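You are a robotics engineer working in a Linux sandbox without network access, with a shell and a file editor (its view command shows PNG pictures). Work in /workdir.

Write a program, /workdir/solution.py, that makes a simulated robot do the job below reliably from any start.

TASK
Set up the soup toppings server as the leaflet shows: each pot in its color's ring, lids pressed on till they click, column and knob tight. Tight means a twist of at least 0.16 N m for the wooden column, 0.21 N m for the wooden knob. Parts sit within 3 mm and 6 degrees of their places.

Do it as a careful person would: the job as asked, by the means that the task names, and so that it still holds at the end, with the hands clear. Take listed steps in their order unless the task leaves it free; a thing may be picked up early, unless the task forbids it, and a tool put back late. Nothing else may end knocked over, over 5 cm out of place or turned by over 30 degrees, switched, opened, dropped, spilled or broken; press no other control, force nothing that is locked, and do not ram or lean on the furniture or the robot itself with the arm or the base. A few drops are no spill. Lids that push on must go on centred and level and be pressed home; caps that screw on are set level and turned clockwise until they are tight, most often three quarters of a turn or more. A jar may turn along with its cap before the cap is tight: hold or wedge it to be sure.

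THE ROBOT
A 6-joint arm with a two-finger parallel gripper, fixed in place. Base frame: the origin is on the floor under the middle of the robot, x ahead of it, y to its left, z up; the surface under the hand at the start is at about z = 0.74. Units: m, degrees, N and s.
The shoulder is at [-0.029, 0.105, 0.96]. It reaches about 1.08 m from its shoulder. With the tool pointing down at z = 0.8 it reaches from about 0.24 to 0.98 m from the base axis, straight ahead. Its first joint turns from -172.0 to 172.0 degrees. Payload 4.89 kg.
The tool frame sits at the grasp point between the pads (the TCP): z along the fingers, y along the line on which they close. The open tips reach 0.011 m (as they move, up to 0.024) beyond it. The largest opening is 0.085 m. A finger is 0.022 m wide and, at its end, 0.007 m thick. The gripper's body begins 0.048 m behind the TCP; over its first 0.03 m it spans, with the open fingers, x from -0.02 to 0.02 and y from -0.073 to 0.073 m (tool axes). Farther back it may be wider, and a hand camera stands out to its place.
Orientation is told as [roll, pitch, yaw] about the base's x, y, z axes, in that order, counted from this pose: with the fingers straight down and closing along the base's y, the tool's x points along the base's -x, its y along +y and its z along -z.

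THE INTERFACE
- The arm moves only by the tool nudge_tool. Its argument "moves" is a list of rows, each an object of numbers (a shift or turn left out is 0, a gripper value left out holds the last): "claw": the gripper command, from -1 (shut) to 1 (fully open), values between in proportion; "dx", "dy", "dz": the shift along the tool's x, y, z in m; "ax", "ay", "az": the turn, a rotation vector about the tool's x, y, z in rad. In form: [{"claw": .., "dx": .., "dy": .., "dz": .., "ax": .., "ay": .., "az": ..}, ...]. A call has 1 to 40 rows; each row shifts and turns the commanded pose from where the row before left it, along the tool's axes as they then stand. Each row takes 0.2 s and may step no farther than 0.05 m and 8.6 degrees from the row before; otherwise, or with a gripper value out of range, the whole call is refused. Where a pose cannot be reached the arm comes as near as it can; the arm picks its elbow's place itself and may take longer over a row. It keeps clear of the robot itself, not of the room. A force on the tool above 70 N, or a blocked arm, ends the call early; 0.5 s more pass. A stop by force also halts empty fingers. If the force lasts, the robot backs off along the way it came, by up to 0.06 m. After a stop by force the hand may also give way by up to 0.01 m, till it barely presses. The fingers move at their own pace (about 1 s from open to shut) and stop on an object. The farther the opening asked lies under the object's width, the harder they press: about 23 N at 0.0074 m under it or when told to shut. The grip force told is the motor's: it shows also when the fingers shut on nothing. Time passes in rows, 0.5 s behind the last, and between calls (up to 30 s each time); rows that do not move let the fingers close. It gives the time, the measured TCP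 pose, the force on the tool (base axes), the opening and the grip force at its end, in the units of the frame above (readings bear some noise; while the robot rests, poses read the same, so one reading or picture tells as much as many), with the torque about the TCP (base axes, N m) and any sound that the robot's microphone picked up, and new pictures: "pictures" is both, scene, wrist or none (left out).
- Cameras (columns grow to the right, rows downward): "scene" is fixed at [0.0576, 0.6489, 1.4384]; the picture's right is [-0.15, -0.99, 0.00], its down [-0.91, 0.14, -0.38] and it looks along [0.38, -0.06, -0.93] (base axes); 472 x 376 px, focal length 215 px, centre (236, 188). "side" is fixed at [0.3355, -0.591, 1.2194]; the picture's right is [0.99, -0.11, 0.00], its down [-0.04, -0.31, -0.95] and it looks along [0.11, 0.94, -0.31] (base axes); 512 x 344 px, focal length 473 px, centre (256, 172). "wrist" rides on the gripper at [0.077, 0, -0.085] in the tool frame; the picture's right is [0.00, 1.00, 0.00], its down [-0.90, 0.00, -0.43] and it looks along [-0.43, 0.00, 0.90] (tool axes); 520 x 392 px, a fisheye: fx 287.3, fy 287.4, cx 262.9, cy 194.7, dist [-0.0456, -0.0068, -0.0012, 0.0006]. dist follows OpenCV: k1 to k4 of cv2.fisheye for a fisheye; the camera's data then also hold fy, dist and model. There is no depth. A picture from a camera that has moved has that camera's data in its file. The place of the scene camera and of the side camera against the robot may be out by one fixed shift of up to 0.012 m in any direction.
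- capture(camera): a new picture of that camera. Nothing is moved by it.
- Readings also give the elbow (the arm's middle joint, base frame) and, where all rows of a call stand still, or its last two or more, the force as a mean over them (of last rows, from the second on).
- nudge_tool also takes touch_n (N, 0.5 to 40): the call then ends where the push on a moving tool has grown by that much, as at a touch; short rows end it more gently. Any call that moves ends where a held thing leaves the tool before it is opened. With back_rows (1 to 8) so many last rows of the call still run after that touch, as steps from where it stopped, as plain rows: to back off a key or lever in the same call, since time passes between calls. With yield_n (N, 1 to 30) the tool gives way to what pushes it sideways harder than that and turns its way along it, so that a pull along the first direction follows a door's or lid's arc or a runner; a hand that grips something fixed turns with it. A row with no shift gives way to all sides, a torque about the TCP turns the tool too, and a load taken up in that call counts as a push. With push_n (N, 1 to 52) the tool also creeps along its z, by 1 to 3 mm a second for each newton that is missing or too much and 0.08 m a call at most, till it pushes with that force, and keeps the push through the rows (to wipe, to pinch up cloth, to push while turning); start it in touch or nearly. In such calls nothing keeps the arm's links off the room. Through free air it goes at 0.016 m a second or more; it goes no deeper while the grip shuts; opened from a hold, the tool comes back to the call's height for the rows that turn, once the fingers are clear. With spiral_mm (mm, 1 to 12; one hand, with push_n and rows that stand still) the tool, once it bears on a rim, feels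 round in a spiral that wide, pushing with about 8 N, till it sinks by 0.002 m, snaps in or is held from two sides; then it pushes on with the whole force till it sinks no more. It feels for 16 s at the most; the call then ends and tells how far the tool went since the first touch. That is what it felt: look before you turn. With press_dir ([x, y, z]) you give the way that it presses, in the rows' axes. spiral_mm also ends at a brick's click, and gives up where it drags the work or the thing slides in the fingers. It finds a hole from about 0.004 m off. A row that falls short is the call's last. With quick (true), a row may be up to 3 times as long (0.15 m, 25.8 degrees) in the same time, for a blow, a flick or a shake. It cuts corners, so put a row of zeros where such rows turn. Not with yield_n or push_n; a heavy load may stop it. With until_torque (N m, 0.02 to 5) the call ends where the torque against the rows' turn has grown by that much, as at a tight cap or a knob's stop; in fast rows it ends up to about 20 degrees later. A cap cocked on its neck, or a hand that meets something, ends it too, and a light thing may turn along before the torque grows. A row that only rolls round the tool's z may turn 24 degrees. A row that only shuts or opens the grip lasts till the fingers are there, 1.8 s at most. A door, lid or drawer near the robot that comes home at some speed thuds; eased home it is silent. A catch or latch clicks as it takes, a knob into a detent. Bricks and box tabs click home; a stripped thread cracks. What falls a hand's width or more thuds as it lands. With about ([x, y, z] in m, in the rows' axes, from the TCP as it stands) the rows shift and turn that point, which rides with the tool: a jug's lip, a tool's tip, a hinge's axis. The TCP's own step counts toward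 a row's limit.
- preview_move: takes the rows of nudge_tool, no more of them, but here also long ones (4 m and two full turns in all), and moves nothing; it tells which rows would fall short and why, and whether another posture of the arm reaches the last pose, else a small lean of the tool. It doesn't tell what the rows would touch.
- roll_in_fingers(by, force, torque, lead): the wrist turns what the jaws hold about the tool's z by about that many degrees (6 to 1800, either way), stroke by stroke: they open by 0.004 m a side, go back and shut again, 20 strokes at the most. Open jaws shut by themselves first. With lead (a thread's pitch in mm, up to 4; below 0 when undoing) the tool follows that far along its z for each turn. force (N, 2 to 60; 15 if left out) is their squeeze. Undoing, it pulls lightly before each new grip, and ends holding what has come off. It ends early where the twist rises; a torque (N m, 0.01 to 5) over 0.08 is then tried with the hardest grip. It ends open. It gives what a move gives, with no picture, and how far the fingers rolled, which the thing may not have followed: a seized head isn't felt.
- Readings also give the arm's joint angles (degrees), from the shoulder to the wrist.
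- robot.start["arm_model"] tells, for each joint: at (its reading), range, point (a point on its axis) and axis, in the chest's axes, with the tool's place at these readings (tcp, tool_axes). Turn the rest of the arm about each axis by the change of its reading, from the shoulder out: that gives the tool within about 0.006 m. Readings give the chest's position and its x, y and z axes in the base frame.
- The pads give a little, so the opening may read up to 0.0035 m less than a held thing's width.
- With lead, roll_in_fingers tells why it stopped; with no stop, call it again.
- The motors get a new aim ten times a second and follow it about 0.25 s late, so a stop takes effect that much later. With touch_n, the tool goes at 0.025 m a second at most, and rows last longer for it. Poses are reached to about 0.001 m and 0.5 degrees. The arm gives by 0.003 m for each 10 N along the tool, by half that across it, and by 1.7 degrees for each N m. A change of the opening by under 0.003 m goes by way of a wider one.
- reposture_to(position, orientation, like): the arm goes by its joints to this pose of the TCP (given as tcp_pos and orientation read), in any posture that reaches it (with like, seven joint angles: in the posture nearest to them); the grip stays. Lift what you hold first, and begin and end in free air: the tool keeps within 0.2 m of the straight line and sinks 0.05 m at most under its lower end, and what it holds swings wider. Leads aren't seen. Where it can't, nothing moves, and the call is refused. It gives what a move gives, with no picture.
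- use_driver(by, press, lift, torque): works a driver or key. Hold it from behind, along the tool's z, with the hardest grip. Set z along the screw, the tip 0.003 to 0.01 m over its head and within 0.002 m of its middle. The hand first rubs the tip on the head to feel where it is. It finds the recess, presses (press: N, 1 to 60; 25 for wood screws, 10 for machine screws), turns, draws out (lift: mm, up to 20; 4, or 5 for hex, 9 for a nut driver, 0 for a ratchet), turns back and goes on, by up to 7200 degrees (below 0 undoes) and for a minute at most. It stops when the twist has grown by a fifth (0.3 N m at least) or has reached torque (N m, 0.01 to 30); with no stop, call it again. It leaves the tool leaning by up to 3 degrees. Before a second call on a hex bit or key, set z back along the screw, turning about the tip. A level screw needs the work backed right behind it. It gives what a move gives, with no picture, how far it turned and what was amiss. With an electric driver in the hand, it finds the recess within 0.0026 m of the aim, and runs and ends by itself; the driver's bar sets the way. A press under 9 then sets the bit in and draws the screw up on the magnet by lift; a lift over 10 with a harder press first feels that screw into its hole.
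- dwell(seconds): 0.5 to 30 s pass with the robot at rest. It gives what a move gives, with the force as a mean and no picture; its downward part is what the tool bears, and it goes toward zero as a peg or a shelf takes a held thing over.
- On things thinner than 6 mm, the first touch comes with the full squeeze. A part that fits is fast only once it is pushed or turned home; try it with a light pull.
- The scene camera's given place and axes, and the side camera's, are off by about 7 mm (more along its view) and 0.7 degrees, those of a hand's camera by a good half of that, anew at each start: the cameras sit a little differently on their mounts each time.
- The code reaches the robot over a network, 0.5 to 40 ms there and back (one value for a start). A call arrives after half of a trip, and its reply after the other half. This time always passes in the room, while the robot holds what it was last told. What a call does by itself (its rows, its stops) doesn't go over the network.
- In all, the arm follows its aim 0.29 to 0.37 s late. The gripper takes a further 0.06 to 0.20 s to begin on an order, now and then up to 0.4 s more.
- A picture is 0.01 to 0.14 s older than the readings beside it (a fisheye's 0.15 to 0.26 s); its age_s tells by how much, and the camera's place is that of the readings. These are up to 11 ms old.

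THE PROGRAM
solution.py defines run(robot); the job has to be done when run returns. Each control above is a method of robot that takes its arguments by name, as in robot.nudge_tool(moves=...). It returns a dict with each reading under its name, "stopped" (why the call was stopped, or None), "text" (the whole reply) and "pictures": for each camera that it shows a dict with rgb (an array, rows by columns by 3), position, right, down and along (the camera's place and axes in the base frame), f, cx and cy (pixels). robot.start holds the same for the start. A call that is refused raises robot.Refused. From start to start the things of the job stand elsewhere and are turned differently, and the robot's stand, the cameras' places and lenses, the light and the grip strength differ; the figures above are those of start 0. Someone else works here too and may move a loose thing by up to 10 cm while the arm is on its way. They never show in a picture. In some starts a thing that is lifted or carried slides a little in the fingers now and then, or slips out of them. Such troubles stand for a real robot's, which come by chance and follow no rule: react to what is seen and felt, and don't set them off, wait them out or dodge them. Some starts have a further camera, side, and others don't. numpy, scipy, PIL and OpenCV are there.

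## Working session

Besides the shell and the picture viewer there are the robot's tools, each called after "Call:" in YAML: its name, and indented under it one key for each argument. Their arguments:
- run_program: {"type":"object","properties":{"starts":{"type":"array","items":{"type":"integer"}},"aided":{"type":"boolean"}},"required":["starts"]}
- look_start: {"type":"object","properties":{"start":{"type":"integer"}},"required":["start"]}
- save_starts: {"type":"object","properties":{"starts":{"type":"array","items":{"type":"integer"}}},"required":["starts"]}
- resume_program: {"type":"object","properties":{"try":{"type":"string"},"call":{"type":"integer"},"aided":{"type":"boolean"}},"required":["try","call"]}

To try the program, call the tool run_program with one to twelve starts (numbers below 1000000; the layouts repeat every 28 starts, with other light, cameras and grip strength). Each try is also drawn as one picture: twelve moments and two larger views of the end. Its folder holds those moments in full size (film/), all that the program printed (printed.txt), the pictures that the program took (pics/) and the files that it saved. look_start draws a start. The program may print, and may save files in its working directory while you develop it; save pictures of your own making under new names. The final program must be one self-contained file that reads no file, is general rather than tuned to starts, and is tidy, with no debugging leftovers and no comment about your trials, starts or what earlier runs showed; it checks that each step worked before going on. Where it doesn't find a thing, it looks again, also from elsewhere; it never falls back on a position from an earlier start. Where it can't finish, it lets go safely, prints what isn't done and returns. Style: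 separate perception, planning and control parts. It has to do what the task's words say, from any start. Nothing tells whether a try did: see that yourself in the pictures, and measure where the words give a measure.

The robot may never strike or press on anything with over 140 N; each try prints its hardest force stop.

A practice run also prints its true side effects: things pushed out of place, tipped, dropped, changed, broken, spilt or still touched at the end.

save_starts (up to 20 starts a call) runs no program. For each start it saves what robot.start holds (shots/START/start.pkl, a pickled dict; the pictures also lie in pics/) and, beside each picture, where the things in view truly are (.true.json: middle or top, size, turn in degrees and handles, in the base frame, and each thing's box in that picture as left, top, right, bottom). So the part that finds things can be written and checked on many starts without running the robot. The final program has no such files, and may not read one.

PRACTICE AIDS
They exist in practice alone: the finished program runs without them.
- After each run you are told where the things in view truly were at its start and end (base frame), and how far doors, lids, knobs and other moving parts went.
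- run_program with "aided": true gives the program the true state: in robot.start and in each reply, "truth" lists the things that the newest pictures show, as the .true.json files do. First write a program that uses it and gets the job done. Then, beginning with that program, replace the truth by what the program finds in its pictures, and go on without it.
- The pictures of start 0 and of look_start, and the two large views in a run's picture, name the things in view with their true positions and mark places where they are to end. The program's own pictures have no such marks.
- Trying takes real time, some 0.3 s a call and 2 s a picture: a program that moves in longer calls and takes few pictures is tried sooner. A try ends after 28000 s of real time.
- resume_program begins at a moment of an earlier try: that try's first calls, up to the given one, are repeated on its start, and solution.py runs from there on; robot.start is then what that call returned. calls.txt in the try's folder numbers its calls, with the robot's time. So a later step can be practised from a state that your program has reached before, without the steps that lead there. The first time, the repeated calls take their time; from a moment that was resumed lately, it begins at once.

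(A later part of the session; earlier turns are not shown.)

```bash
cd /workdir; ls; wc -l src/*.py; cat build.sh dbg.sh var.sh tr.sh calls.sh ed.py; cat dbg_head.py
```

```text
__pycache__
build.sh
calib.pkl
calls.sh
dbg.sh
dbg_head.py
det.py
dev.py
devlib.py
e1.py
e2.py
e3.py
e4.py
e5.py
e6.py
e7.py
ed.py
exp.sh
exp_head.py
geo.py
hand.py
mont.py
pics
runs
shots
sol.py
solution.py
src
start0
t_bowl.py
t_dark.py
t_dark2.py
t_dark3.py
t_det.py
t_hold.py
t_lid.py
t_plan.py
t_rim.py
t_sp.py
t_surv.py
tr.sh
v
var.sh
variant.py
    21 src/a_head.py
   167 src/b_geometry.py
   137 src/c_parts.py
   255 src/d_camera.py
   531 src/e_find.py
    81 src/g_kinematics.py
   242 src/h_planner.py
   114 src/i_control.py
   142 src/k_lookout.py
   391 src/m_task.py
  2081 total
#!/bin/bash
cd /workdir; cat src/[a-z]_*.py > solution.py; cp solution.py sol.py
#!/bin/bash
cd /workdir; ./build.sh; cat dbg_head.py >> solution.py; python3 -m py_compile solution.py
#!/bin/bash
# usage: var.sh "{0:'A',...}"
cd /workdir; ./dbg.sh
python3 - "$1" >> solution.py <<'P'
import sys,pickle
V=eval(sys.argv[1]); print('VARIANT=',V); print('STARTS=',list(V))
print('HOMES=np.array(',[[round(float(x),4) for x in pickle.load(open(f'shots/{s}/start.pkl','rb'))['tcp_pos']] for s in V],')')
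P
cat variant.py >> solution.py; python3 -m py_compile solution.py
#!/bin/bash
# tr.sh run_start from to : compact trace
awk -v a=$2 -v b=$3 '/^#/{n=substr($1,2)+0} n>=a&&n<=b' runs/$1/trace.txt | sed -E "s/ t[0-9.]+ W[0-9]+ / /; s/[a-z_]+>([a-z_]+>[a-z_]+>[a-z_]+) /\1 /; s/, /,/g; s/\{'([a-z_]+)': ([0-9.]+)\}/\1=\2/; s/stopped in row/row/; s/ +/ /g; s/>move//; s/ r[0-9]+ / /" | cut -c1-${4:-190}
#!/bin/bash
# calls per step
awk '/^#/{n=substr($1,2)} />> (SEATED|TIGHT|BOWL|LABEL|Done)/{printf "%s:%s%s ", n, substr($2,1,2), ($2=="SEATED"?substr($3,1,3):"")}' runs/$1/trace.txt; echo
def sub(f,a,b):
    f='src/'+[x for x in __import__('os').listdir('src') if x.startswith(f)][0]
    s=open(f).read(); assert s.count(a)==1,(f,a,s.count(a)); open(f,'w').write(s.replace(a,b))
def between(f,a,b,new):
    f='src/'+[x for x in __import__('os').listdir('src') if x.startswith(f)][0]
    s=open(f).read(); assert s.count(a)==1,(f,a,s.count(a)); i=s.index(a); j=s.index(b,i+1) if b else len(s); open(f,'w').write(s[:i]+new+s[j:])


# ---- development wrapper
import pickle, time, traceback
class LogRobot:
    def __init__(s,r): s.r=r; s.start=r.start; s.Refused=r.Refused; s.n=0; s.f=open('trace.txt','w'); s.pics=0; s.t0=time.time()
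    def __getattr__(s,name):
        def f(**kw):
            import sys
            d=getattr(s.r,name)(**kw); s.n+=1
            fr=sys._getframe(1); st=[]
            while fr and fr.f_code.co_name not in ('run','_run'):
                st.append(fr.f_code.co_name); fr=fr.f_back
            st=[x for x in st if x not in('call','run_rows','<lambda>','<listcomp>')][:4][::-1]
            o={k:v for k,v in kw.items() if k not in('moves','pictures')}
            if d.get('pictures'):
                s.pics+=1
            print(f"#{s.n} t{d['t']} W{time.time()-s.t0:.0f} {'>'.join(st)} r{len(kw.get('moves',[]))} {o if o else ''} {d['tcp_pos']} {d['orientation']} F{d.get('mean force',d['force'])} T{d['ft_torque']} w{d['gripper_width']}",'PIC' if d.get('pictures') else '',(d['stopped'] or '').split(';')[0].replace('the force on the tool changed by as much as was asked','touch'),d.get('heard') or '',file=s.f,flush=True)
            return d
        return f
import builtins
def print(*a,**k):
    if 'file' in k: return builtins.print(*a,**k)
    builtins.print('   >>',*a,file=ROBOT.f,flush=True)
    if not (isinstance(a[0],str) and a[0].isupper()) and not str(a[0]).startswith('Done'): builtins.print(f'#{ROBOT.n}',*a)
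def dump(name,*things):
    import zlib
    def pack(x):
        if isinstance(x,View): return ('view',cv2.imencode('.png',x.rgb)[1],{k:v for k,v in x.__dict__.items() if k not in('rgb','image','free')})
        if isinstance(x,Part): return ('part',{k:pack(v) for k,v in x.__dict__.items()})
        if isinstance(x,Scene): return ('scene',x.server,x.leaflet,[pack(dataclasses.replace(p,views=[])) for p in x.parts],[p for _,p in x.fixtures],x.clearings)
        if isinstance(x,list): return [pack(y) for y in x]
        return x
    pickle.dump([pack(t) for t in things],open(f'd{ROBOT.n:04d}_{name}.pkl','wb'))
_examine=examine
def examine(part,views,scene):
    dump('examine',part,views,scene); s=_examine(part,views,scene)
    print('EXAMINE',part.name,np.round(place_of(part.pose),4),'NONE' if s is None else f'{np.round((place_of(s.pose)-place_of(part.pose))*1000,1)} t{tilt_of(s.pose):.0f} m{s.match:.2f}')
    return s
_measure_hold=measure_hold
def measure_hold(part,hold,view):
    dump('hold',part,hold,view); h=_measure_hold(part,hold,view)
    print('HOLD',part.name,np.round((place_of(h)-place_of(hold))*1000,1),f'{angle_between(h[:3,2],hold[:3,2]):.1f}')
    return h
_detect=detect
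def detect(kind,views,plan,scene,count,without=None,fallen=False):
    if kind=='pot' or without is not None or len(scene.parts)>=17 and kind!='knob' or any(p.placed for p in scene.parts): dump('detect_'+kind,views,scene,without)
    f=_detect(kind,views,plan,scene,count,without,fallen)
    print('DETECT',kind,count,[f'{np.round(place_of(p.pose),3)} t{tilt_of(p.pose):.0f} m{p.match:.2f}' for p in f])
    return f
_measure_seated=measure_seated
def measure_seated(part,seat,views,others,**k):
    dump('seated',part,seat,views); return _measure_seated(part,seat,views,others,**k)
_choose=Planner.choose_grip
def _choose_grip(self,part,seat,present,shunned=(),on_server=True):
    import sys
    g=_choose(self,part,seat,present,shunned,on_server)
    if sys._getframe(1).f_code.co_name=='take': print('GRIP',part.name,g and f'cost {g.cost:.1f} pitch {angle_between(g.tool[:3,2],-UP):.0f} open {g.opening:.3f} turn {yaw_of(g.turn):.0f}')
    return g
Planner.choose_grip=_choose_grip
_run=run
def run(robot):
    global ROBOT
    ROBOT=LogRobot(robot)
    try: _run(ROBOT)
    except Exception: builtins.print(traceback.format_exc()[-1200:])
    builtins.print(f'calls {ROBOT.n} pics {ROBOT.pics} cpu {time.process_time():.0f} wall {time.time()-ROBOT.t0:.0f}')
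DUMP=dump
```

```bash
cd /workdir; cat src/m_task.py
```

```text
# ======================================================================================
# Task: handling the parts
# ======================================================================================

# Where a part is tried, one place after the other, if it does not go in at once.
SEARCH_PATTERN = [np.zeros(3)] + [r * heading(a) for r, first in ((0.001, 0), (0.002, 30))
                                  for a in first + np.array([0, 180, 60, 240, 120, 300])]


class Fitter(Lookout):
    """Takes a part, sets it in its place, and makes sure that it sits there."""

    ATTEMPTS = 6

    def install(self, part, seat_in_server):
        """Brings the part to its seat, which is given in the server's frame."""
        for _ in range(self.ATTEMPTS):
            try:
                turned = self.pick_up(part, self.scene.server @ seat_in_server)
                self.set_in(seat_in_server @ turned)
                if self.check_seated(part):
                    return
                print(f"The {part.name} does not sit right; taking it again.")
            except Dropped:
                print(f"The {part.name} slipped out of the fingers; looking for it.")
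                self.note_hold()
                part.pose = shift(*self.arm.pose[:2, 3], self.scene.table)
                self.search(part, place_of(part.pose))
        raise Trouble(f"the {part.name} does not stay in its place")

    def pick_up(self, part, seat):
        """Takes the part so that it can go to its seat; returns how it will be turned there."""
        for _ in range(3):
            grip = self.take(part, seat, on_server=True)
            if grip:
                return grip.turn
            clearing = self.planner.choose_clearing(part)
            grip = None if clearing is None else self.take(part, clearing, on_server=False)
            if not grip:
                break
            self.set_down(clearing @ grip.turn)
        raise Trouble(f"the {part.name} cannot be gripped where it is")

    def take(self, part, seat, on_server):
        """Grips and lifts the part; returns the grip, or None if none suits the seat."""
        shunned = []
        for _ in range(self.ATTEMPTS):
            grip = self.planner.choose_grip(part, seat, self.arm.pose, shunned, on_server)
            if grip and not self.inspect(part, grip):
                print(f"The {part.name} is not where it was; looking for it.")
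                self.search(part, part.middle)
                continue
            grip = self.planner.choose_grip(part, seat, self.arm.pose, shunned, on_server)
            if not grip:
                return None
            if self.grasp(part, part.pose @ grip.tool, grip.opening):
                self.lift(part, grip)
                return grip
            shunned.append(self.arm.pose[:3, 1])
        raise Trouble(f"the fingers get no hold on the {part.name}")

    def inspect(self, part, grip):
        """Measures the part from close by; returns whether it is still there."""
        if part.kind == "spoon":
            views = self.look_at(part.middle, [(-45, -5, 0, 0.2), (30, -5, 0, 0.2)])
        else:
            approach = part.pose @ grip.tool @ shift(z=-STANDOFF)
            poses = self.planner.beside(approach, grip.opening, self.arm.pose), approach
            wide = max(grip.opening, 0.06)
            views = [self.look_from(pose, wide if self.planner.is_free(pose, wide) else grip.opening)
                     for pose in poses if pose is not None]
        seen = examine(part, views, self.scene)
        if seen is None:
            return False
        part.pose, part.views = seen.pose, seen.views
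        if part.kind == "spoon":
            part.pose, _ = read_bowl(part, views)
        if part.kind == "pot" and not part.lying:
            part.pose, _ = read_label(part, part.views, self.scene.solids(part))
        return True

    def grasp(self, part, tool, opening):
        """Goes down to the tool pose and shuts the fingers; returns whether they hold the part."""
        arm, approach = self.arm, tool @ shift(z=-STANDOFF)
        self.travel(approach, opening)
        if not arm.move(tool @ shift(z=-0.005), step=0.005, touch_n=3):
            arm.settle(tool, within=0.0009, touch_n=4)
        if np.linalg.norm(place_of(arm.pose) - place_of(tool)) < 0.0022:
            if -0.004 < arm.set_opening(0) - HANDLING[part.kind].width < 0.003:
                return True
            arm.set_opening(opening)
        arm.move(approach, step=0.015)
        return False

    def lift(self, part, grip):
        """Takes the gripped part straight up; the pads have centred it between them."""
        off = apply(inverse(self.arm.pose), place_of(part.pose @ grip.tool))
        self.note_hold(part, moved(inverse(grip.tool), off * (1, 0, 1)))
        if part.in_holder:
            self.scene.fixtures += solids_of(body_of(HOLDER), part.pose)
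        elif part.shape.radius > 0.02 and tilt_of(part.pose) < 1 and part.lowest < self.scene.table + 0.002:
            self.scene.clearings.append(shift(*part.pose[:2, 3], self.scene.table))
        part.in_holder = part.placed = False
        part.views = []
        self.arm.move(raised(self.arm.pose, LIFT), step=0.012)

    def hover(self, seat, height):
        """Brings the held part over the seat and measures how it sits in the fingers; returns the view."""
        view = self.look_from(raised(seat, height) @ inverse(self.hold))
        if self.held.kind != "spoon":
            self.hold = measure_hold(self.held, self.hold, view)
        return view

    def gap_over(self, seat):
        return (self.arm.pose @ self.hold)[2, 3] - seat[2, 3]

    def sink(self, seat, force=3.0):
        """Lowers the held part till it meets something; returns how far over the seat it then is."""
        self.arm.slide(-(max(self.gap_over(seat), 0) + 0.002 + 0.0004 * force) * UP, touch_n=force)
        return self.gap_over(seat)

    def aim_at(self, seat, height):
        self.arm.settle(raised(seat, height) @ inverse(self.hold), point=place_of(self.hold), touch_n=5)

    def set_down(self, place):
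        """Stands the held part on a free place of the table."""
        part = self.held
        self.hover(place, HOVER + 0.02)
        self.aim_at(place, 0.005)
        self.sink(place)
        self.let_go(place)
        part.views = []

    def let_go(self, pose):
        """Opens the fingers and draws the hand back; the part is left at the given pose."""
        part = self.held
        part.pose = pose
        self.note_hold()
        self.arm.set_opening(HANDLING[part.kind].release)
        self.withdraw()

    def withdraw(self):
        clear = self.arm.pose @ shift(z=-STANDOFF)
        if self.arm.move(clear, step=0.018):
            self.arm.move(clear, step=0.018)

    def set_in(self, seat_in_server):
        """Sets the held part into its seat, fastens it as it needs, and lets go."""
        part, handling = self.held, HANDLING[self.held.kind]
        for _ in range(4):
            seat = self.scene.server @ seat_in_server
            if self.check_server(self.hover(seat, handling.entry + HOVER)) and self.insert(seat):
                break
            self.arm.move(raised(self.arm.pose, HOVER), step=0.012)
        else:
            raise Trouble(f"the {part.name} does not go into its place")
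        part.pose = seat
        if handling.tight:
            self.screw_down(seat)
        if part.kind == "lid" and not self.arm.snapped:
            self.sink(seat, force=12.0)
        self.let_go(seat)
        if part.kind == "lid":
            self.press_home(part)
        part.placed = True

    def insert(self, seat):
        """Lowers the held part into its seat, feeling for the way in; returns whether it got there."""
        arm, handling = self.arm, HANDLING[self.held.kind]
        arm.sounds = ""
        for offset in SEARCH_PATTERN:
            self.aim_at(moved(seat, offset), handling.entry + 0.003)
            unloaded = arm.force()
            gap = self.sink(seat)
            if gap > handling.entry - 0.0025 and handling.tight:
                arm.run_rows([{}, {}, {}], push_n=8, spiral_mm=3)
                gap = self.gap_over(seat)
            if gap < handling.entry - 0.0025:
                break
        else:
            return False
        for _ in range(6):
            if gap < handling.thread + 0.0013 or arm.snapped:
                return True
            aside = (arm.force() - unloaded) * (1, 1, 0)
            arm.slide(0.0003 * aside * min(1.0, 3.0 / np.linalg.norm(aside)) + 0.0005 * UP)
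            gap = self.sink(seat)
        # A spoon that has slid in the fingers meets the bottom early; once well in, it drops home by itself.
        return gap < (handling.entry - 0.006 if self.held.kind == "spoon" else handling.thread + 0.003)

    def press_home(self, lid):
        """Unless the lid has clicked, presses it with both fingertips on its rim till it does."""
        arm, opening = self.arm, 0.04
        tips = shift(z=lid.shape.height) @ POINTING_DOWN @ shift(z=-fingertip_reach(opening))
        tools = [tool for tool in lid.pose @ TURNS @ tips if arm.kinematics.reaches(raised(tool, 0.03))]
        nearest = sorted(tools, key=lambda tool: abs(arm.kinematics.roll(tool) - arm.kinematics.roll(arm.pose)))
        for tool, force in zip(nearest[::12], (25, 32, 38)):
            if arm.snapped:
                return
            self.travel(raised(tool, 0.03), opening)
            arm.settle(raised(tool, 0.013), within=0.001)
            arm.slide(-(0.016 + 0.0004 * force) * UP, touch_n=force)
            self.withdraw()
        if not arm.snapped:
            print("A lid was pressed hard but no click was heard.")

    def check_seated(self, part):
        """Whether pictures show the part on its seat; if not, its pose is the measured one."""
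        seat, others = part.pose, self.scene.solids(part)
        part.views = [self.arm.view()]
        for stops in ([(40, -10, 0, 0.24)], [(-40, -10, 0, 0.24)], []):
            pose, match = measure_seated(part, seat, part.views, others)
            off = place_of(pose) - place_of(seat)
            print("SEATED", part.name, np.round(off * 1000, 1), round(match, 2))
            if match > LOOKS[part.kind].match and np.hypot(*off[:2]) < 0.0028 and off[2] < 0.0018:
                return True
            part.views += self.look_at(part.middle, stops)
        part.pose, part.placed = measure(part, part.views, others).pose, False
        return False

    def regrip(self, part, angle):
        """Takes the standing part anew, upright, so that the hand can roll by as much of the angle as may be."""
        arm = self.arm
        tool = self.planner.choose_stroke(part, angle)
        arm.set_opening(HANDLING[part.kind].width + 0.014)
        arm.roll(arm.kinematics.roll(tool) - arm.kinematics.roll(arm.pose))
        arm.settle(tool, within=0.0005)
        unloaded = arm.twist(2)
        if abs(arm.set_opening(0) - HANDLING[part.kind].width) > 0.004:
            raise Trouble(f"the fingers get no hold on the {part.name}")
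        self.hold = inverse(arm.pose) @ part.pose
        return unloaded

    def screw_down(self, seat):
        """Turns the held part down its thread, stroke by stroke, and then tight."""
        arm, part, handling = self.arm, self.held, HANDLING[self.held.kind]
        turned = 0.0
        for stroke in range(14):
            part.pose = raised(seat, max(handling.thread - turned / 360 * THREAD_PITCH, 0))
            if stroke or angle_between(arm.pose[:3, 2], -UP) > 2:
                self.regrip(part, 360)
                arm.slide(-THREAD_PITCH * UP)
            before = arm.kinematics.roll(arm.pose)
            stopped = arm.roll(self.planner.roll_room(part, arm.pose, 360), until_torque=0.1)
            turned += arm.kinematics.roll(arm.pose) - before
            if stopped and turned > 0.5 * 360 * handling.thread / THREAD_PITCH:
                part.pose = seat
                if self.tighten(part):
                    return
        raise Trouble(f"the {part.name} does not get tight")

    def tighten(self, part):
        """Twists in small steps till the wrist feels well over the twist that makes the part tight."""
        arm, tight = self.arm, HANDLING[part.kind].tight
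        unloaded, most = self.regrip(part, 180), 0.0
        arm.roll(90, pace=3, until_torque=tight)
        for _ in range(30):
            twist = arm.twist(1) - unloaded
            if twist > tight:
                twist = arm.twist(5) - unloaded
                most = max(most, twist)
                if twist > tight + 0.06:
                    break
            arm.roll(2.5)
        print("TIGHT", part.name, round(most, 3), round(unloaded, 3))
        return most > tight + 0.02

    def read_seated_pot(self, pot, ring):
        """Measures where the pot stands in its ring; returns by how much its label is turned from the leaflet's way."""
        seat, others = self.scene.server @ ring, self.scene.solids(pot)
        ahead = yaw_of(seat) + 90 - self.bearing_of(pot.middle)
        for asides in ((-55, 55), (180,), (0,)):
            yaws = sorted((wrap(ahead + aside) for aside in asides), key=abs)
            pot.views += self.look_at(pot.middle, [(yaw, -15, 0, 0.2) for yaw in yaws])
            pose, _ = measure_seated(pot, seat, pot.views, others, rise=0.0)
            offset = place_of(pose) - place_of(seat)
            pot.pose = moved(seat, offset * min(0.7, RING_PLAY / (np.linalg.norm(offset) + 1e-9)))
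            pose, margin = read_label(pot, pot.views, others)
            if margin > 3:
                break
        print("LABEL", pot.name, round(wrap(yaw_of(pose) - yaw_of(seat)), 1), round(margin, 1), len(pot.views), np.round(offset * 1000, 1))
        return wrap(yaw_of(pose) - yaw_of(seat)) if margin > 1 else 0.0

    def read_seated_spoon(self, spoon, socket):
        """Measures where the spoon stands in its socket; returns by how much its bowl is turned from the leaflet's way."""
        seat = self.scene.server @ socket
        edgeways = wrap(yaw_of(seat) - self.bearing_of(spoon.middle), 180)
        views = self.look_at(apply(seat, BOWL_CENTRE), [(edgeways, 17, 0, 0.17), (edgeways, -8, 0, 0.17)])
        pose, _ = measure_seated(spoon, seat, spoon.views + views, self.scene.solids(spoon), rise=0.0)
        spoon.pose = moved(spoon.pose, place_of(pose) - place_of(spoon.pose))
        DUMP('bowl', spoon, seat, views)
        pose, match = read_bowl(spoon, views, range(-60, 61, 2), play=0.0012)
        print("BOWL", round(wrap(yaw_of(pose) - yaw_of(seat)), 1), round(match, 2), np.round(place_of(pose), 4), round(yaw_of(pose)))
        spoon.pose = frame(place_of(spoon.pose), pose[:3, :3])
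        return wrap(yaw_of(pose) - yaw_of(seat)) if match > 0.3 else 0.0

    def face_ahead(self, part, seat_in_server, read_error):
        """Turns a seated part till it faces the way that the leaflet shows."""
        handling = HANDLING[part.kind]
        for _ in range(4):
            error = read_error(part, seat_in_server)
            if abs(error) < 3.5:
                return
            tool = self.planner.choose_stroke(part, error)
            if self.grasp(part, tool, handling.width + np.mean(handling.spare)):
                self.arm.roll(self.planner.roll_room(part, tool, error), pace=10)
                self.arm.set_opening(handling.release)
                self.withdraw()
                part.pose = part.pose @ turn("z", -error)
            if not self.check_seated(part):
                self.install(part, seat_in_server)


# ======================================================================================
# Task: the leaflet's steps
# ======================================================================================

class Assembly(Fitter):
    """The steps of the leaflet, in its order."""

    def easiest(self, kind, seat_of):
        """Of the loose parts of this kind, the one that can be gripped best."""
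        def cost(part):
            grip = self.planner.choose_grip(part, self.scene.server @ seat_of(part), self.arm.pose)
            return grip.cost if grip else np.inf

        self.need_all(kind)
        return min(self.scene.loose(kind), key=cost)

    def set_pots(self):
        def ring_of(pot):
            return RING_PLACES[list(HUES).index(pot.colour)]

        for _ in range(COUNTS["pot"]):
            pot = self.easiest("pot", ring_of)
            self.install(pot, ring_of(pot))
            self.face_ahead(pot, ring_of(pot), self.read_seated_pot)

    def press_on_lids(self):
        for pot in self.scene.all_of("pot"):
            seat = inverse(self.scene.server) @ raised(pot.pose, LID_SEAT)
            self.install(self.easiest("lid", lambda _: seat), seat)

    def stack(self, kind):
        self.need_all(kind)
        self.install(self.scene.all_of(kind)[0], shift(z=STACK_SEATS[kind]))

    def set_spoons(self):
        for socket in SOCKET_PLACES:
            spoon = self.easiest("spoon", lambda _: socket)
            self.install(spoon, socket)
            self.face_ahead(spoon, socket, self.read_seated_spoon)

    def steps(self):
        return [("finding the parts", self.survey),
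                ("the pots in their rings", self.set_pots),
                ("the lids on the pots", self.press_on_lids),
                ("the column", lambda: self.stack("column")),
                ("the dish", lambda: self.stack("dish")),
                ("the knob", lambda: self.stack("knob")),
                ("the spoons in their sockets", self.set_spoons)]

    def stand_clear(self):
        """Sets down whatever is in the hand, and takes the hand up and away from the server."""
        if self.held:
            on_its_thread = HANDLING[self.held.kind].tight and self.gap_over(self.held.pose) < 0.015
            clearing = None if on_its_thread else self.planner.choose_clearing(self.held)
            if clearing is None:
                self.sink(shift(z=self.scene.table))
                self.let_go(self.arm.pose @ self.hold)
            else:
                self.set_down(clearing @ turn("z", yaw_of(self.arm.pose @ self.hold)))
        self.travel(self.high_pose(0.42, self.bearing_of(place_of(self.scene.server))))


def run(robot):
    job = Assembly(Arm(robot))
    steps = job.steps()
    for done, (name, step) in enumerate(steps):
        try:
            step()
        except (Trouble, robot.Refused) as trouble:
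            print(f"Stopped: {trouble}. Not done: {', '.join(name for name, _ in steps[done:])}.")
            break
        print(f"Done: {name}.")
    try:
        job.stand_clear()
    except (Trouble, robot.Refused) as trouble:
        print(f"The hand could not be taken clear: {trouble}.")
```

```bash
cd /workdir; cat src/a_head.py src/c_parts.py src/i_control.py src/k_lookout.py
```

```text
"""Assembles the soup toppings server in the leaflet's order.

Parts of this file:
  geometry     poses and the shapes of the parts
  perception   finding and measuring the parts in the pictures
  planning     grasps, view points and clearances
  control      arm and gripper moves
  task         the assembly steps, each with its checks

Lengths are in metres, angles in degrees, poses are 4 x 4 matrices in the base frame.
"""
import copy
import dataclasses
import functools
import itertools

import cv2
import numpy as np
from scipy.optimize import linear_sum_assignment
from scipy.spatial.transform import Rotation



# ======================================================================================
# The parts and the scene
# ======================================================================================

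# The server's frame lies in the middle of its top, with x toward the yellow ring.
# In the leaflet the pots' labels face its -y, and the spoons' bowls spread along its x.
TABLE_GUESS = 0.74
BOARD = 0.008
SLAB_HEIGHT = 0.022
SLAB = Shape([(0, -22), (113, -22), (113, -1), (112.2, 0), (0, 0)], rims=[3], sides=[])
STUD = Shape([(0, 0), (2.5, 0), (2.5, 10), (0, 10)], rims=[], sides=[])
RING = tube(26, 29.3, 10)
SOCKET = tube(6.2, 8.5, 28, rims=[2, 3])
RING_PLACES = [shift(*0.0732 * heading(60 * i)) for i in range(6)]
SOCKET_PLACES = [shift(*0.0982 * heading(90 + 120 * i)) for i in range(3)]
SERVER = body_of(SLAB) + body_of(STUD) + [(RING, p) for p in RING_PLACES] + [(SOCKET, p) for p in SOCKET_PLACES]
HUES = {"yellow": 42, "green": 112, "red": 359, "blue": 216, "orange": 22, "purple": 288}

# Each part's frame lies in the middle of its foot.
SHAPES = {
    "pot": Shape([(0, 0), (25, 0), (24.9, 46.2), (22.6, 47.5), (22.6, 42), (0, 42)], rims=[1, 2, 3], sides=[1]),
    "lid": Shape([(26, 0), (29.3, 0), (29.3, 1), (29.3, 9), (28.5, 9.7), (17.5, 9.7), (17.5, 8), (26, 8)],
                 rims=[2, 4, 5], sides=[2]),
    "column": Shape([(0, 0), (12, 0), (12, 105), (2.5, 105), (2.5, 121), (0, 121)], rims=[1, 2, 4]),
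    "dish": Shape([(3.3, 0), (34, 0), (50.2, 22), (46, 22), (30, 4), (3.3, 4)], rims=[2, 5], sides=[]),
    "knob": Shape([(0, 0), (9, 0), (9, 20), (14, 27), (14, 41), (9, 46), (0, 46)], rims=[1, 3, 4, 5]),
    "spoon": Shape([(0, 0), (4.4, 0), (4.4, 66), (2, 68), (2, 84), (11.5, 93), (11.5, 106), (0, 115)],
                   rims=[1], sides=[1, 3], opaque=False),
}
COUNTS = {"pot": 6, "lid": 6, "dish": 1, "column": 1, "spoon": 3, "knob": 1}
RING_PLAY = 0.001
LID_SEAT = 0.0402
STACK_SEATS = {"column": 0.0, "dish": 0.105, "knob": 0.109}
THREAD_PITCH = 0.001
HOLDER = tube(6.3, 8.8, 28, rims=[1, 2, 3], sides=[1])
LABEL_ARC = 118.0
BOWL_CENTRE, BOWL_RADII = np.array([0, -0.00155, 0.1007]), np.array([0.0108, 0.0034, 0.0155])

# The leaflet's frame lies in the middle of its lower edge, with x pointing behind it.
LEAFLET_WIDTH, LEAFLET_LENGTH = 0.42, 0.305
LEAFLET_SLOPE = turn("y", 29.0)[:3, 2]


@dataclasses.dataclass(eq=False)
class Part:
    kind: str
    pose: np.ndarray
    colour: str = ""
    views: list = dataclasses.field(default_factory=list)
    match: float = 0.0
    in_holder: bool = False
    placed: bool = False

    @property
    def name(self):
        return f"{self.colour} {self.kind}".strip()

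    @property
    def shape(self):
        return SHAPES[self.kind]

    @property
    def body(self):
        return body_of(self.shape) + (body_of(HOLDER) if self.in_holder else [])

    @property
    def middle(self):
        return apply(self.pose, self.shape.height / 2 * UP)

    @property
    def lowest(self):
        return apply(self.pose, self.shape.hull)[:, 2].min()

    @property
    def lying(self):
        return tilt_of(self.pose) > 45


@dataclasses.dataclass
class Scene:
    """What is known of the things on the table."""
    server: np.ndarray
    leaflet: np.ndarray = None
    parts: list = dataclasses.field(default_factory=list)
    fixtures: list = dataclasses.field(default_factory=list)
    clearings: list = dataclasses.field(default_factory=list)

    @property
    def table(self):
        return self.server[2, 3] - SLAB_HEIGHT

    def all_of(self, kind):
        return [part for part in self.parts if part.kind == kind]

    def loose(self, kind):
        return [part for part in self.all_of(kind) if not part.placed]

    def move_server(self, pose):
        for part in self.parts:
            if part.placed:
                part.pose = pose @ inverse(self.server) @ part.pose
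        self.server = pose

    def solids(self, without=None):
        found = solids_of(SERVER, self.server)
        for part in self.parts:
            if part is not without:
                found += solids_of(part.body, part.pose)
        return found + self.fixtures

    def leaflet_distance(self, points):
        """How far points are from the leaflet, which stands like a tent."""
        if self.leaflet is None:
            return np.full(points.shape[:-1], np.inf)
        x, y, z = np.moveaxis(apply(inverse(self.leaflet), points), -1, 0)
        back, _, top = LEAFLET_LENGTH * LEAFLET_SLOPE
        face = (np.abs(x - back) - back) * LEAFLET_SLOPE[2] + z * LEAFLET_SLOPE[0]
        return np.hypot(np.maximum(np.maximum(face, z - top), 0), np.maximum(np.abs(y) - LEAFLET_WIDTH / 2, 0))


def fingertip_reach(opening):
    """How far the fingertips stand beyond the TCP; they advance as the linkage closes."""
    return float(np.interp(opening, [0, 0.024, 0.049, 0.058, 0.07, 0.085],
                           [0.0243, 0.0240, 0.0212, 0.0193, 0.0162, 0.0108]))


def gripper_boxes(opening):
    """Boxes (low corner, high corner) in the tool frame that cover what the gripper hides."""
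    half, tip = opening / 2, fingertip_reach(opening)
    boxes = [((-0.038, -0.04, -0.14), (0.038, 0.04, -0.095)), ((-0.021, -0.073, -0.095), (0.021, 0.073, -0.05))]
    for y0, y1, x, z0, z1 in ((half + 0.0005, half + 0.009, 0.012, tip - 0.04, tip + 0.001),
                              (half + 0.002, half + 0.016, 0.012, tip - 0.04, tip - 0.006),
                              (half * 0.7, half + 0.033, 0.017, -0.06, tip - 0.038)):
        boxes += [((-x, y0, z0), (x, y1, z1)), ((-x, -y1, z0), (x, -y0, z1))]
    return np.array(boxes)


# ======================================================================================
# Control
# ======================================================================================

class Trouble(Exception):
    """A step did not work."""


class Dropped(Trouble):
    """The held part has left the fingers."""


class Arm:
    """Moves the tool, and keeps the newest readings."""

    MAX_ROWS = 40

    def __init__(self, robot):
        self.robot = robot
        self.kinematics = Kinematics(robot.start)
        self.reading = robot.start
        self.mount = np.eye(4)
        self.sounds = ""
        self.carrying = False

    @property
    def pose(self):
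        axes = Rotation.from_euler("xyz", self.reading["orientation"], degrees=True).as_matrix()
        return frame(self.reading["tcp_pos"], axes) @ POINTING_DOWN

    @property
    def opening(self):
        return self.reading["gripper_width"]

    @property
    def snapped(self):
        """Whether a lid has clicked since the sounds were last cleared."""
        return "snap" in self.sounds

    def call(self, name, **arguments):
        """Runs one control; returns why it was stopped, or None."""
        self.reading = getattr(self.robot, name)(**arguments)
        self.sounds += str(self.reading.get("heard") or "")
        if self.carrying and "left the tool" in (self.reading["stopped"] or ""):
            raise Dropped("the part slipped out of the fingers")
        return self.reading["stopped"]

    def run_rows(self, rows, **options):
        for first in range(0, len(rows), self.MAX_ROWS):
            if self.call("nudge_tool", moves=rows[first:first + self.MAX_ROWS], **options):
                break
        return self.reading["stopped"]

    def move(self, *targets, step=0.045, twist=8.0, opening=None, rest=1, **options):
        """Goes from the measured pose through the targets, pausing at each."""
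        rows = []
        for start, target in zip((self.pose, *targets), targets):
            poses = self.kinematics.line(start, target, step, twist)
            for change in np.linalg.inv(poses[:-1]) @ poses[1:]:
                values = np.r_[place_of(change), Rotation.from_matrix(change[:3, :3]).as_rotvec()]
                rows.append(dict(zip(("dx", "dy", "dz", "ax", "ay", "az"), map(float, values))))
            rows += [{} for _ in range(rest)]
        if opening is not None:
            rows[0]["claw"] = self.claw(opening)
        return self.run_rows(rows, **options)

    def slide(self, offset, step=0.002, **options):
        """Shifts the tool along the base's axes, on top of whatever it presses with."""
        count = int(np.ceil(np.linalg.norm(offset) / step + 1e-9))
        row = dict(zip(("dx", "dy", "dz"), map(float, self.pose[:3, :3].T @ offset / count)))
        return self.run_rows([dict(row) for _ in range(count)], **options)

    def settle(self, target, point=(0, 0, 0), within=0.0004, **options):
        """Goes to the target, and corrects till a point of the tool stands over its place."""
        stopped = self.move(target, step=0.01, **options)
        for _ in range(6):
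            error = apply(target, point) - apply(self.pose, point)
            if stopped or (np.hypot(*error[:2]) < within and abs(error[2]) < 0.001):
                break
            stopped = self.slide(0.6 * error, **options)
        return stopped

    def roll(self, angle, pace=23.0, **options):
        """Rolls the tool about its z, by up to pace degrees a row; a positive angle screws in."""
        count = int(np.ceil(abs(angle) / pace + 1e-9))
        return self.run_rows([{"az": float(np.radians(angle / count))} for _ in range(count)], **options)

    @staticmethod
    def claw(opening):
        return float(np.clip(2 * opening / FULL_OPENING - 1, -1, 1))

    def set_opening(self, opening):
        self.run_rows([{"claw": self.claw(opening)}])
        return self.opening

    def force(self):
        """The mean force on the tool at rest."""
        self.call("dwell", seconds=0.8)
        return np.array(self.reading.get("mean force", self.reading["force"]), float)

    def twist(self, count):
        """The mean of so many readings of the torque against screwing in, the newest reading first."""
        values = [self.reading["ft_torque"][2]]
        while len(values) < count:
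            self.call("dwell", seconds=0.5)
            values.append(self.reading["ft_torque"][2])
        return float(np.mean(values))

    def view(self):
        """The hand camera's picture, once the arm has come to rest."""
        self.run_rows([{}], pictures="wrist")
        return View(self.reading["pictures"]["wrist"], self.pose, self.opening, self.mount)


# ======================================================================================
# Task: looking round
# ======================================================================================

SURVEY_HEIGHT = 1.06
# Distance from the robot, and bearing from the server's.
SURVEY_STOPS = [(0.45, -14), (0.45, -44), (0.68, -46), (0.80, -32), (0.80, -15),
                (0.80, 15), (0.80, 32), (0.68, 46), (0.45, 44), (0.45, 14)]
# Yaw from the server's bearing, pitch, roll and distance.
CALIBRATION_STOPS = [(-110, 10, 0, 0.29), (-50, 25, 0, 0.25), (0, -10, 0, 0.27), (0, 10, 20, 0.28),
                     (50, 25, 0, 0.30), (110, 10, -15, 0.26)]


class Lookout:
    """Takes the hand, with its camera, from place to place, and keeps the scene up to date."""

    def __init__(self, arm):
        self.arm = arm
        self.scene = Scene(shift(*arm.pose[:2, 3], TABLE_GUESS + SLAB_HEIGHT))
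        self.planner = Planner(arm.kinematics, self.scene)
        self.held = self.hold = None    # the part in the hand, and its pose in the tool frame

    def note_hold(self, part=None, hold=None):
        self.held, self.hold, self.arm.carrying = part, hold, part is not None

    def bearing_of(self, point):
        return bearing(point - self.arm.kinematics.origin)

    def travel(self, goal, opening=None):
        """Goes to the goal by a clear way; the last leg starts afresh from the measured pose."""
        widest = max(self.arm.opening, opening or 0.0)
        corners = self.planner.route(self.arm.pose, goal, widest, self.held, self.hold)
        if corners is None:
            raise Trouble("no clear way for the hand")
        corners = [pose for pose, before in zip(corners, [self.arm.pose] + corners)
                   if not np.allclose(pose, before, atol=1e-4)] or [goal]
        stopped = len(corners) > 1 and self.arm.move(*corners[:-1], opening=opening)
        if stopped or self.arm.move(goal, step=0.035, opening=opening):
            raise Trouble(f"the hand was stopped on its way: {self.arm.reading['stopped']}")
        if self.held and self.arm.opening < 0.35 * HANDLING[self.held.kind].width:
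            raise Dropped("the fingers are empty")

    def look_from(self, pose, opening=None):
        self.travel(pose, opening)
        return self.arm.view()

    def look_at(self, point, stops):
        """Views of the point; each stop is a yaw from its bearing, a pitch, a roll and a distance."""
        opening, views = None if self.held else FULL_OPENING, []
        for yaw, pitch, roll, distance in stops:
            pose = self.planner.viewpoint(point, self.bearing_of(point) + yaw, distance, FULL_OPENING, pitch, roll)
            if pose is not None:
                views.append(self.look_from(pose, opening))
        return views

    def high_pose(self, distance, direction, yaw=0.0, height=SURVEY_HEIGHT):
        xy = (self.arm.kinematics.origin + distance * heading(direction))[:2]
        return tool_pose((*xy, height), direction + yaw)

    def sweep(self, yaw=0.0, height=SURVEY_HEIGHT):
        """Views of the whole table."""
        middle = self.bearing_of(place_of(self.scene.server))
        poses = [self.high_pose(distance, middle + aside, yaw, height) for distance, aside in SURVEY_STOPS]
        return [self.look_from(pose, FULL_OPENING) for pose in poses if self.planner.is_free(pose, FULL_OPENING)]

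    def sweeps(self):
        """Ever new sets of views of the table, lower than the first and from other sides."""
        for yaw, height in ((35, 0.96), (-35, 0.98), (0, 0.93)):
            yield self.sweep(yaw, height)

    def spot_server(self, guess):
        """The server's rough pose, sought from high up: first where it is guessed, then farther round."""
        for aside, distance in ((0, 0.5), (0, 0.62), (-30, 0.5), (30, 0.5), (60, 0.5), (-60, 0.5)):
            view = self.look_from(self.high_pose(distance, self.bearing_of(guess) + aside))
            pose, score = find_server(view, self.scene.table)
            if score > 0.15:
                return pose
        raise Trouble("the server is not to be seen")

    def survey(self):
        """Finds the server, the leaflet and the parts, and fits the hand camera's mount."""
        arm, scene = self.arm, self.scene
        guess, _ = find_server(View(arm.robot.start["pictures"]["scene"]), TABLE_GUESS)
        arm.move(raised(arm.pose, max(SURVEY_HEIGHT - arm.pose[2, 3], 0)), opening=FULL_OPENING)
        scene.server = self.spot_server(place_of(arm.pose if guess is None else guess))
        views = self.sweep()
        facing = self.bearing_of(place_of(scene.server))
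        scene.leaflet = find_leaflet(views, scene.server, facing)
        scene.server = fit_server(scene.server, showing(views, scene.server), ())
        views += self.look_at(place_of(scene.server), CALIBRATION_STOPS)
        scene.server, arm.mount = calibrate(scene.server, showing(views, scene.server))
        for view in views:
            view.mount = arm.mount
        scene.leaflet = find_leaflet(views, scene.server, facing)
        if not self.add_parts(views, COUNTS):
            self.add_parts(views + next(self.sweeps()), COUNTS)

    def add_parts(self, views, kinds):
        """Looks in the views for the parts that are not yet known; returns whether all are known now."""
        scene = self.scene
        plan = Plan(place_of(scene.server), 0.72)
        for kind in kinds:
            missing = COUNTS[kind] - len(scene.all_of(kind))
            if missing:
                scene.parts += detect(kind, views, plan, scene, missing, fallen=kind == "knob")
                if kind == "pot":
                    name_colours(scene)
        return all(len(scene.all_of(kind)) == COUNTS[kind] for kind in kinds)

    def need_all(self, kind):
        """Makes sure that all the parts of this kind are known."""
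        if len(self.scene.all_of(kind)) < COUNTS[kind] and not any(self.add_parts(v, [kind]) for v in self.sweeps()):
            raise Trouble(f"a {kind} is not to be seen")

    def search(self, part, near):
        """Finds a part anew that is not where it was: first round the given place, then on the whole table."""
        spot = np.r_[near[:2], self.scene.table]
        nearby = self.look_at(spot, [(-45, 0, 0, 0.32), (0, 5, 0, 0.36), (45, 0, 0, 0.32), (0, -15, 0, 0.30)])
        plans = Plan(spot, 0.2), Plan(place_of(self.scene.server), 0.72)
        for views, plan in zip(itertools.chain([nearby], self.sweeps()), (plans[0], *[plans[1]] * 3)):
            found = detect(part.kind, views, plan, self.scene, 1, without=part, fallen=True)
            if found and (part.kind != "pot" or has_colour(found[0], part.colour, self.scene.solids(part))):
                part.pose, part.views, part.in_holder = found[0].pose, found[0].views, found[0].in_holder
                return
        raise Trouble(f"the {part.name} is not to be seen")

    def check_server(self, view):
        """Whether the server is still where it was; if not, it is measured anew."""
        scene = self.scene

        def others():
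            held = solids_of(self.held.body, self.arm.pose @ self.hold) if self.held else []
            return [solid for part in scene.parts if part.placed for solid in solids_of(part.body, part.pose)] + held

        if server_is_at(scene.server, view, others()):
            return True
        scene.move_server(self.spot_server(place_of(scene.server)))
        views = self.look_at(place_of(scene.server), [(-50, 10, 0, 0.36), (0, 0, 0, 0.34), (50, 10, 0, 0.36)])
        scene.move_server(fit_server(scene.server, views, others()))
        return False
```

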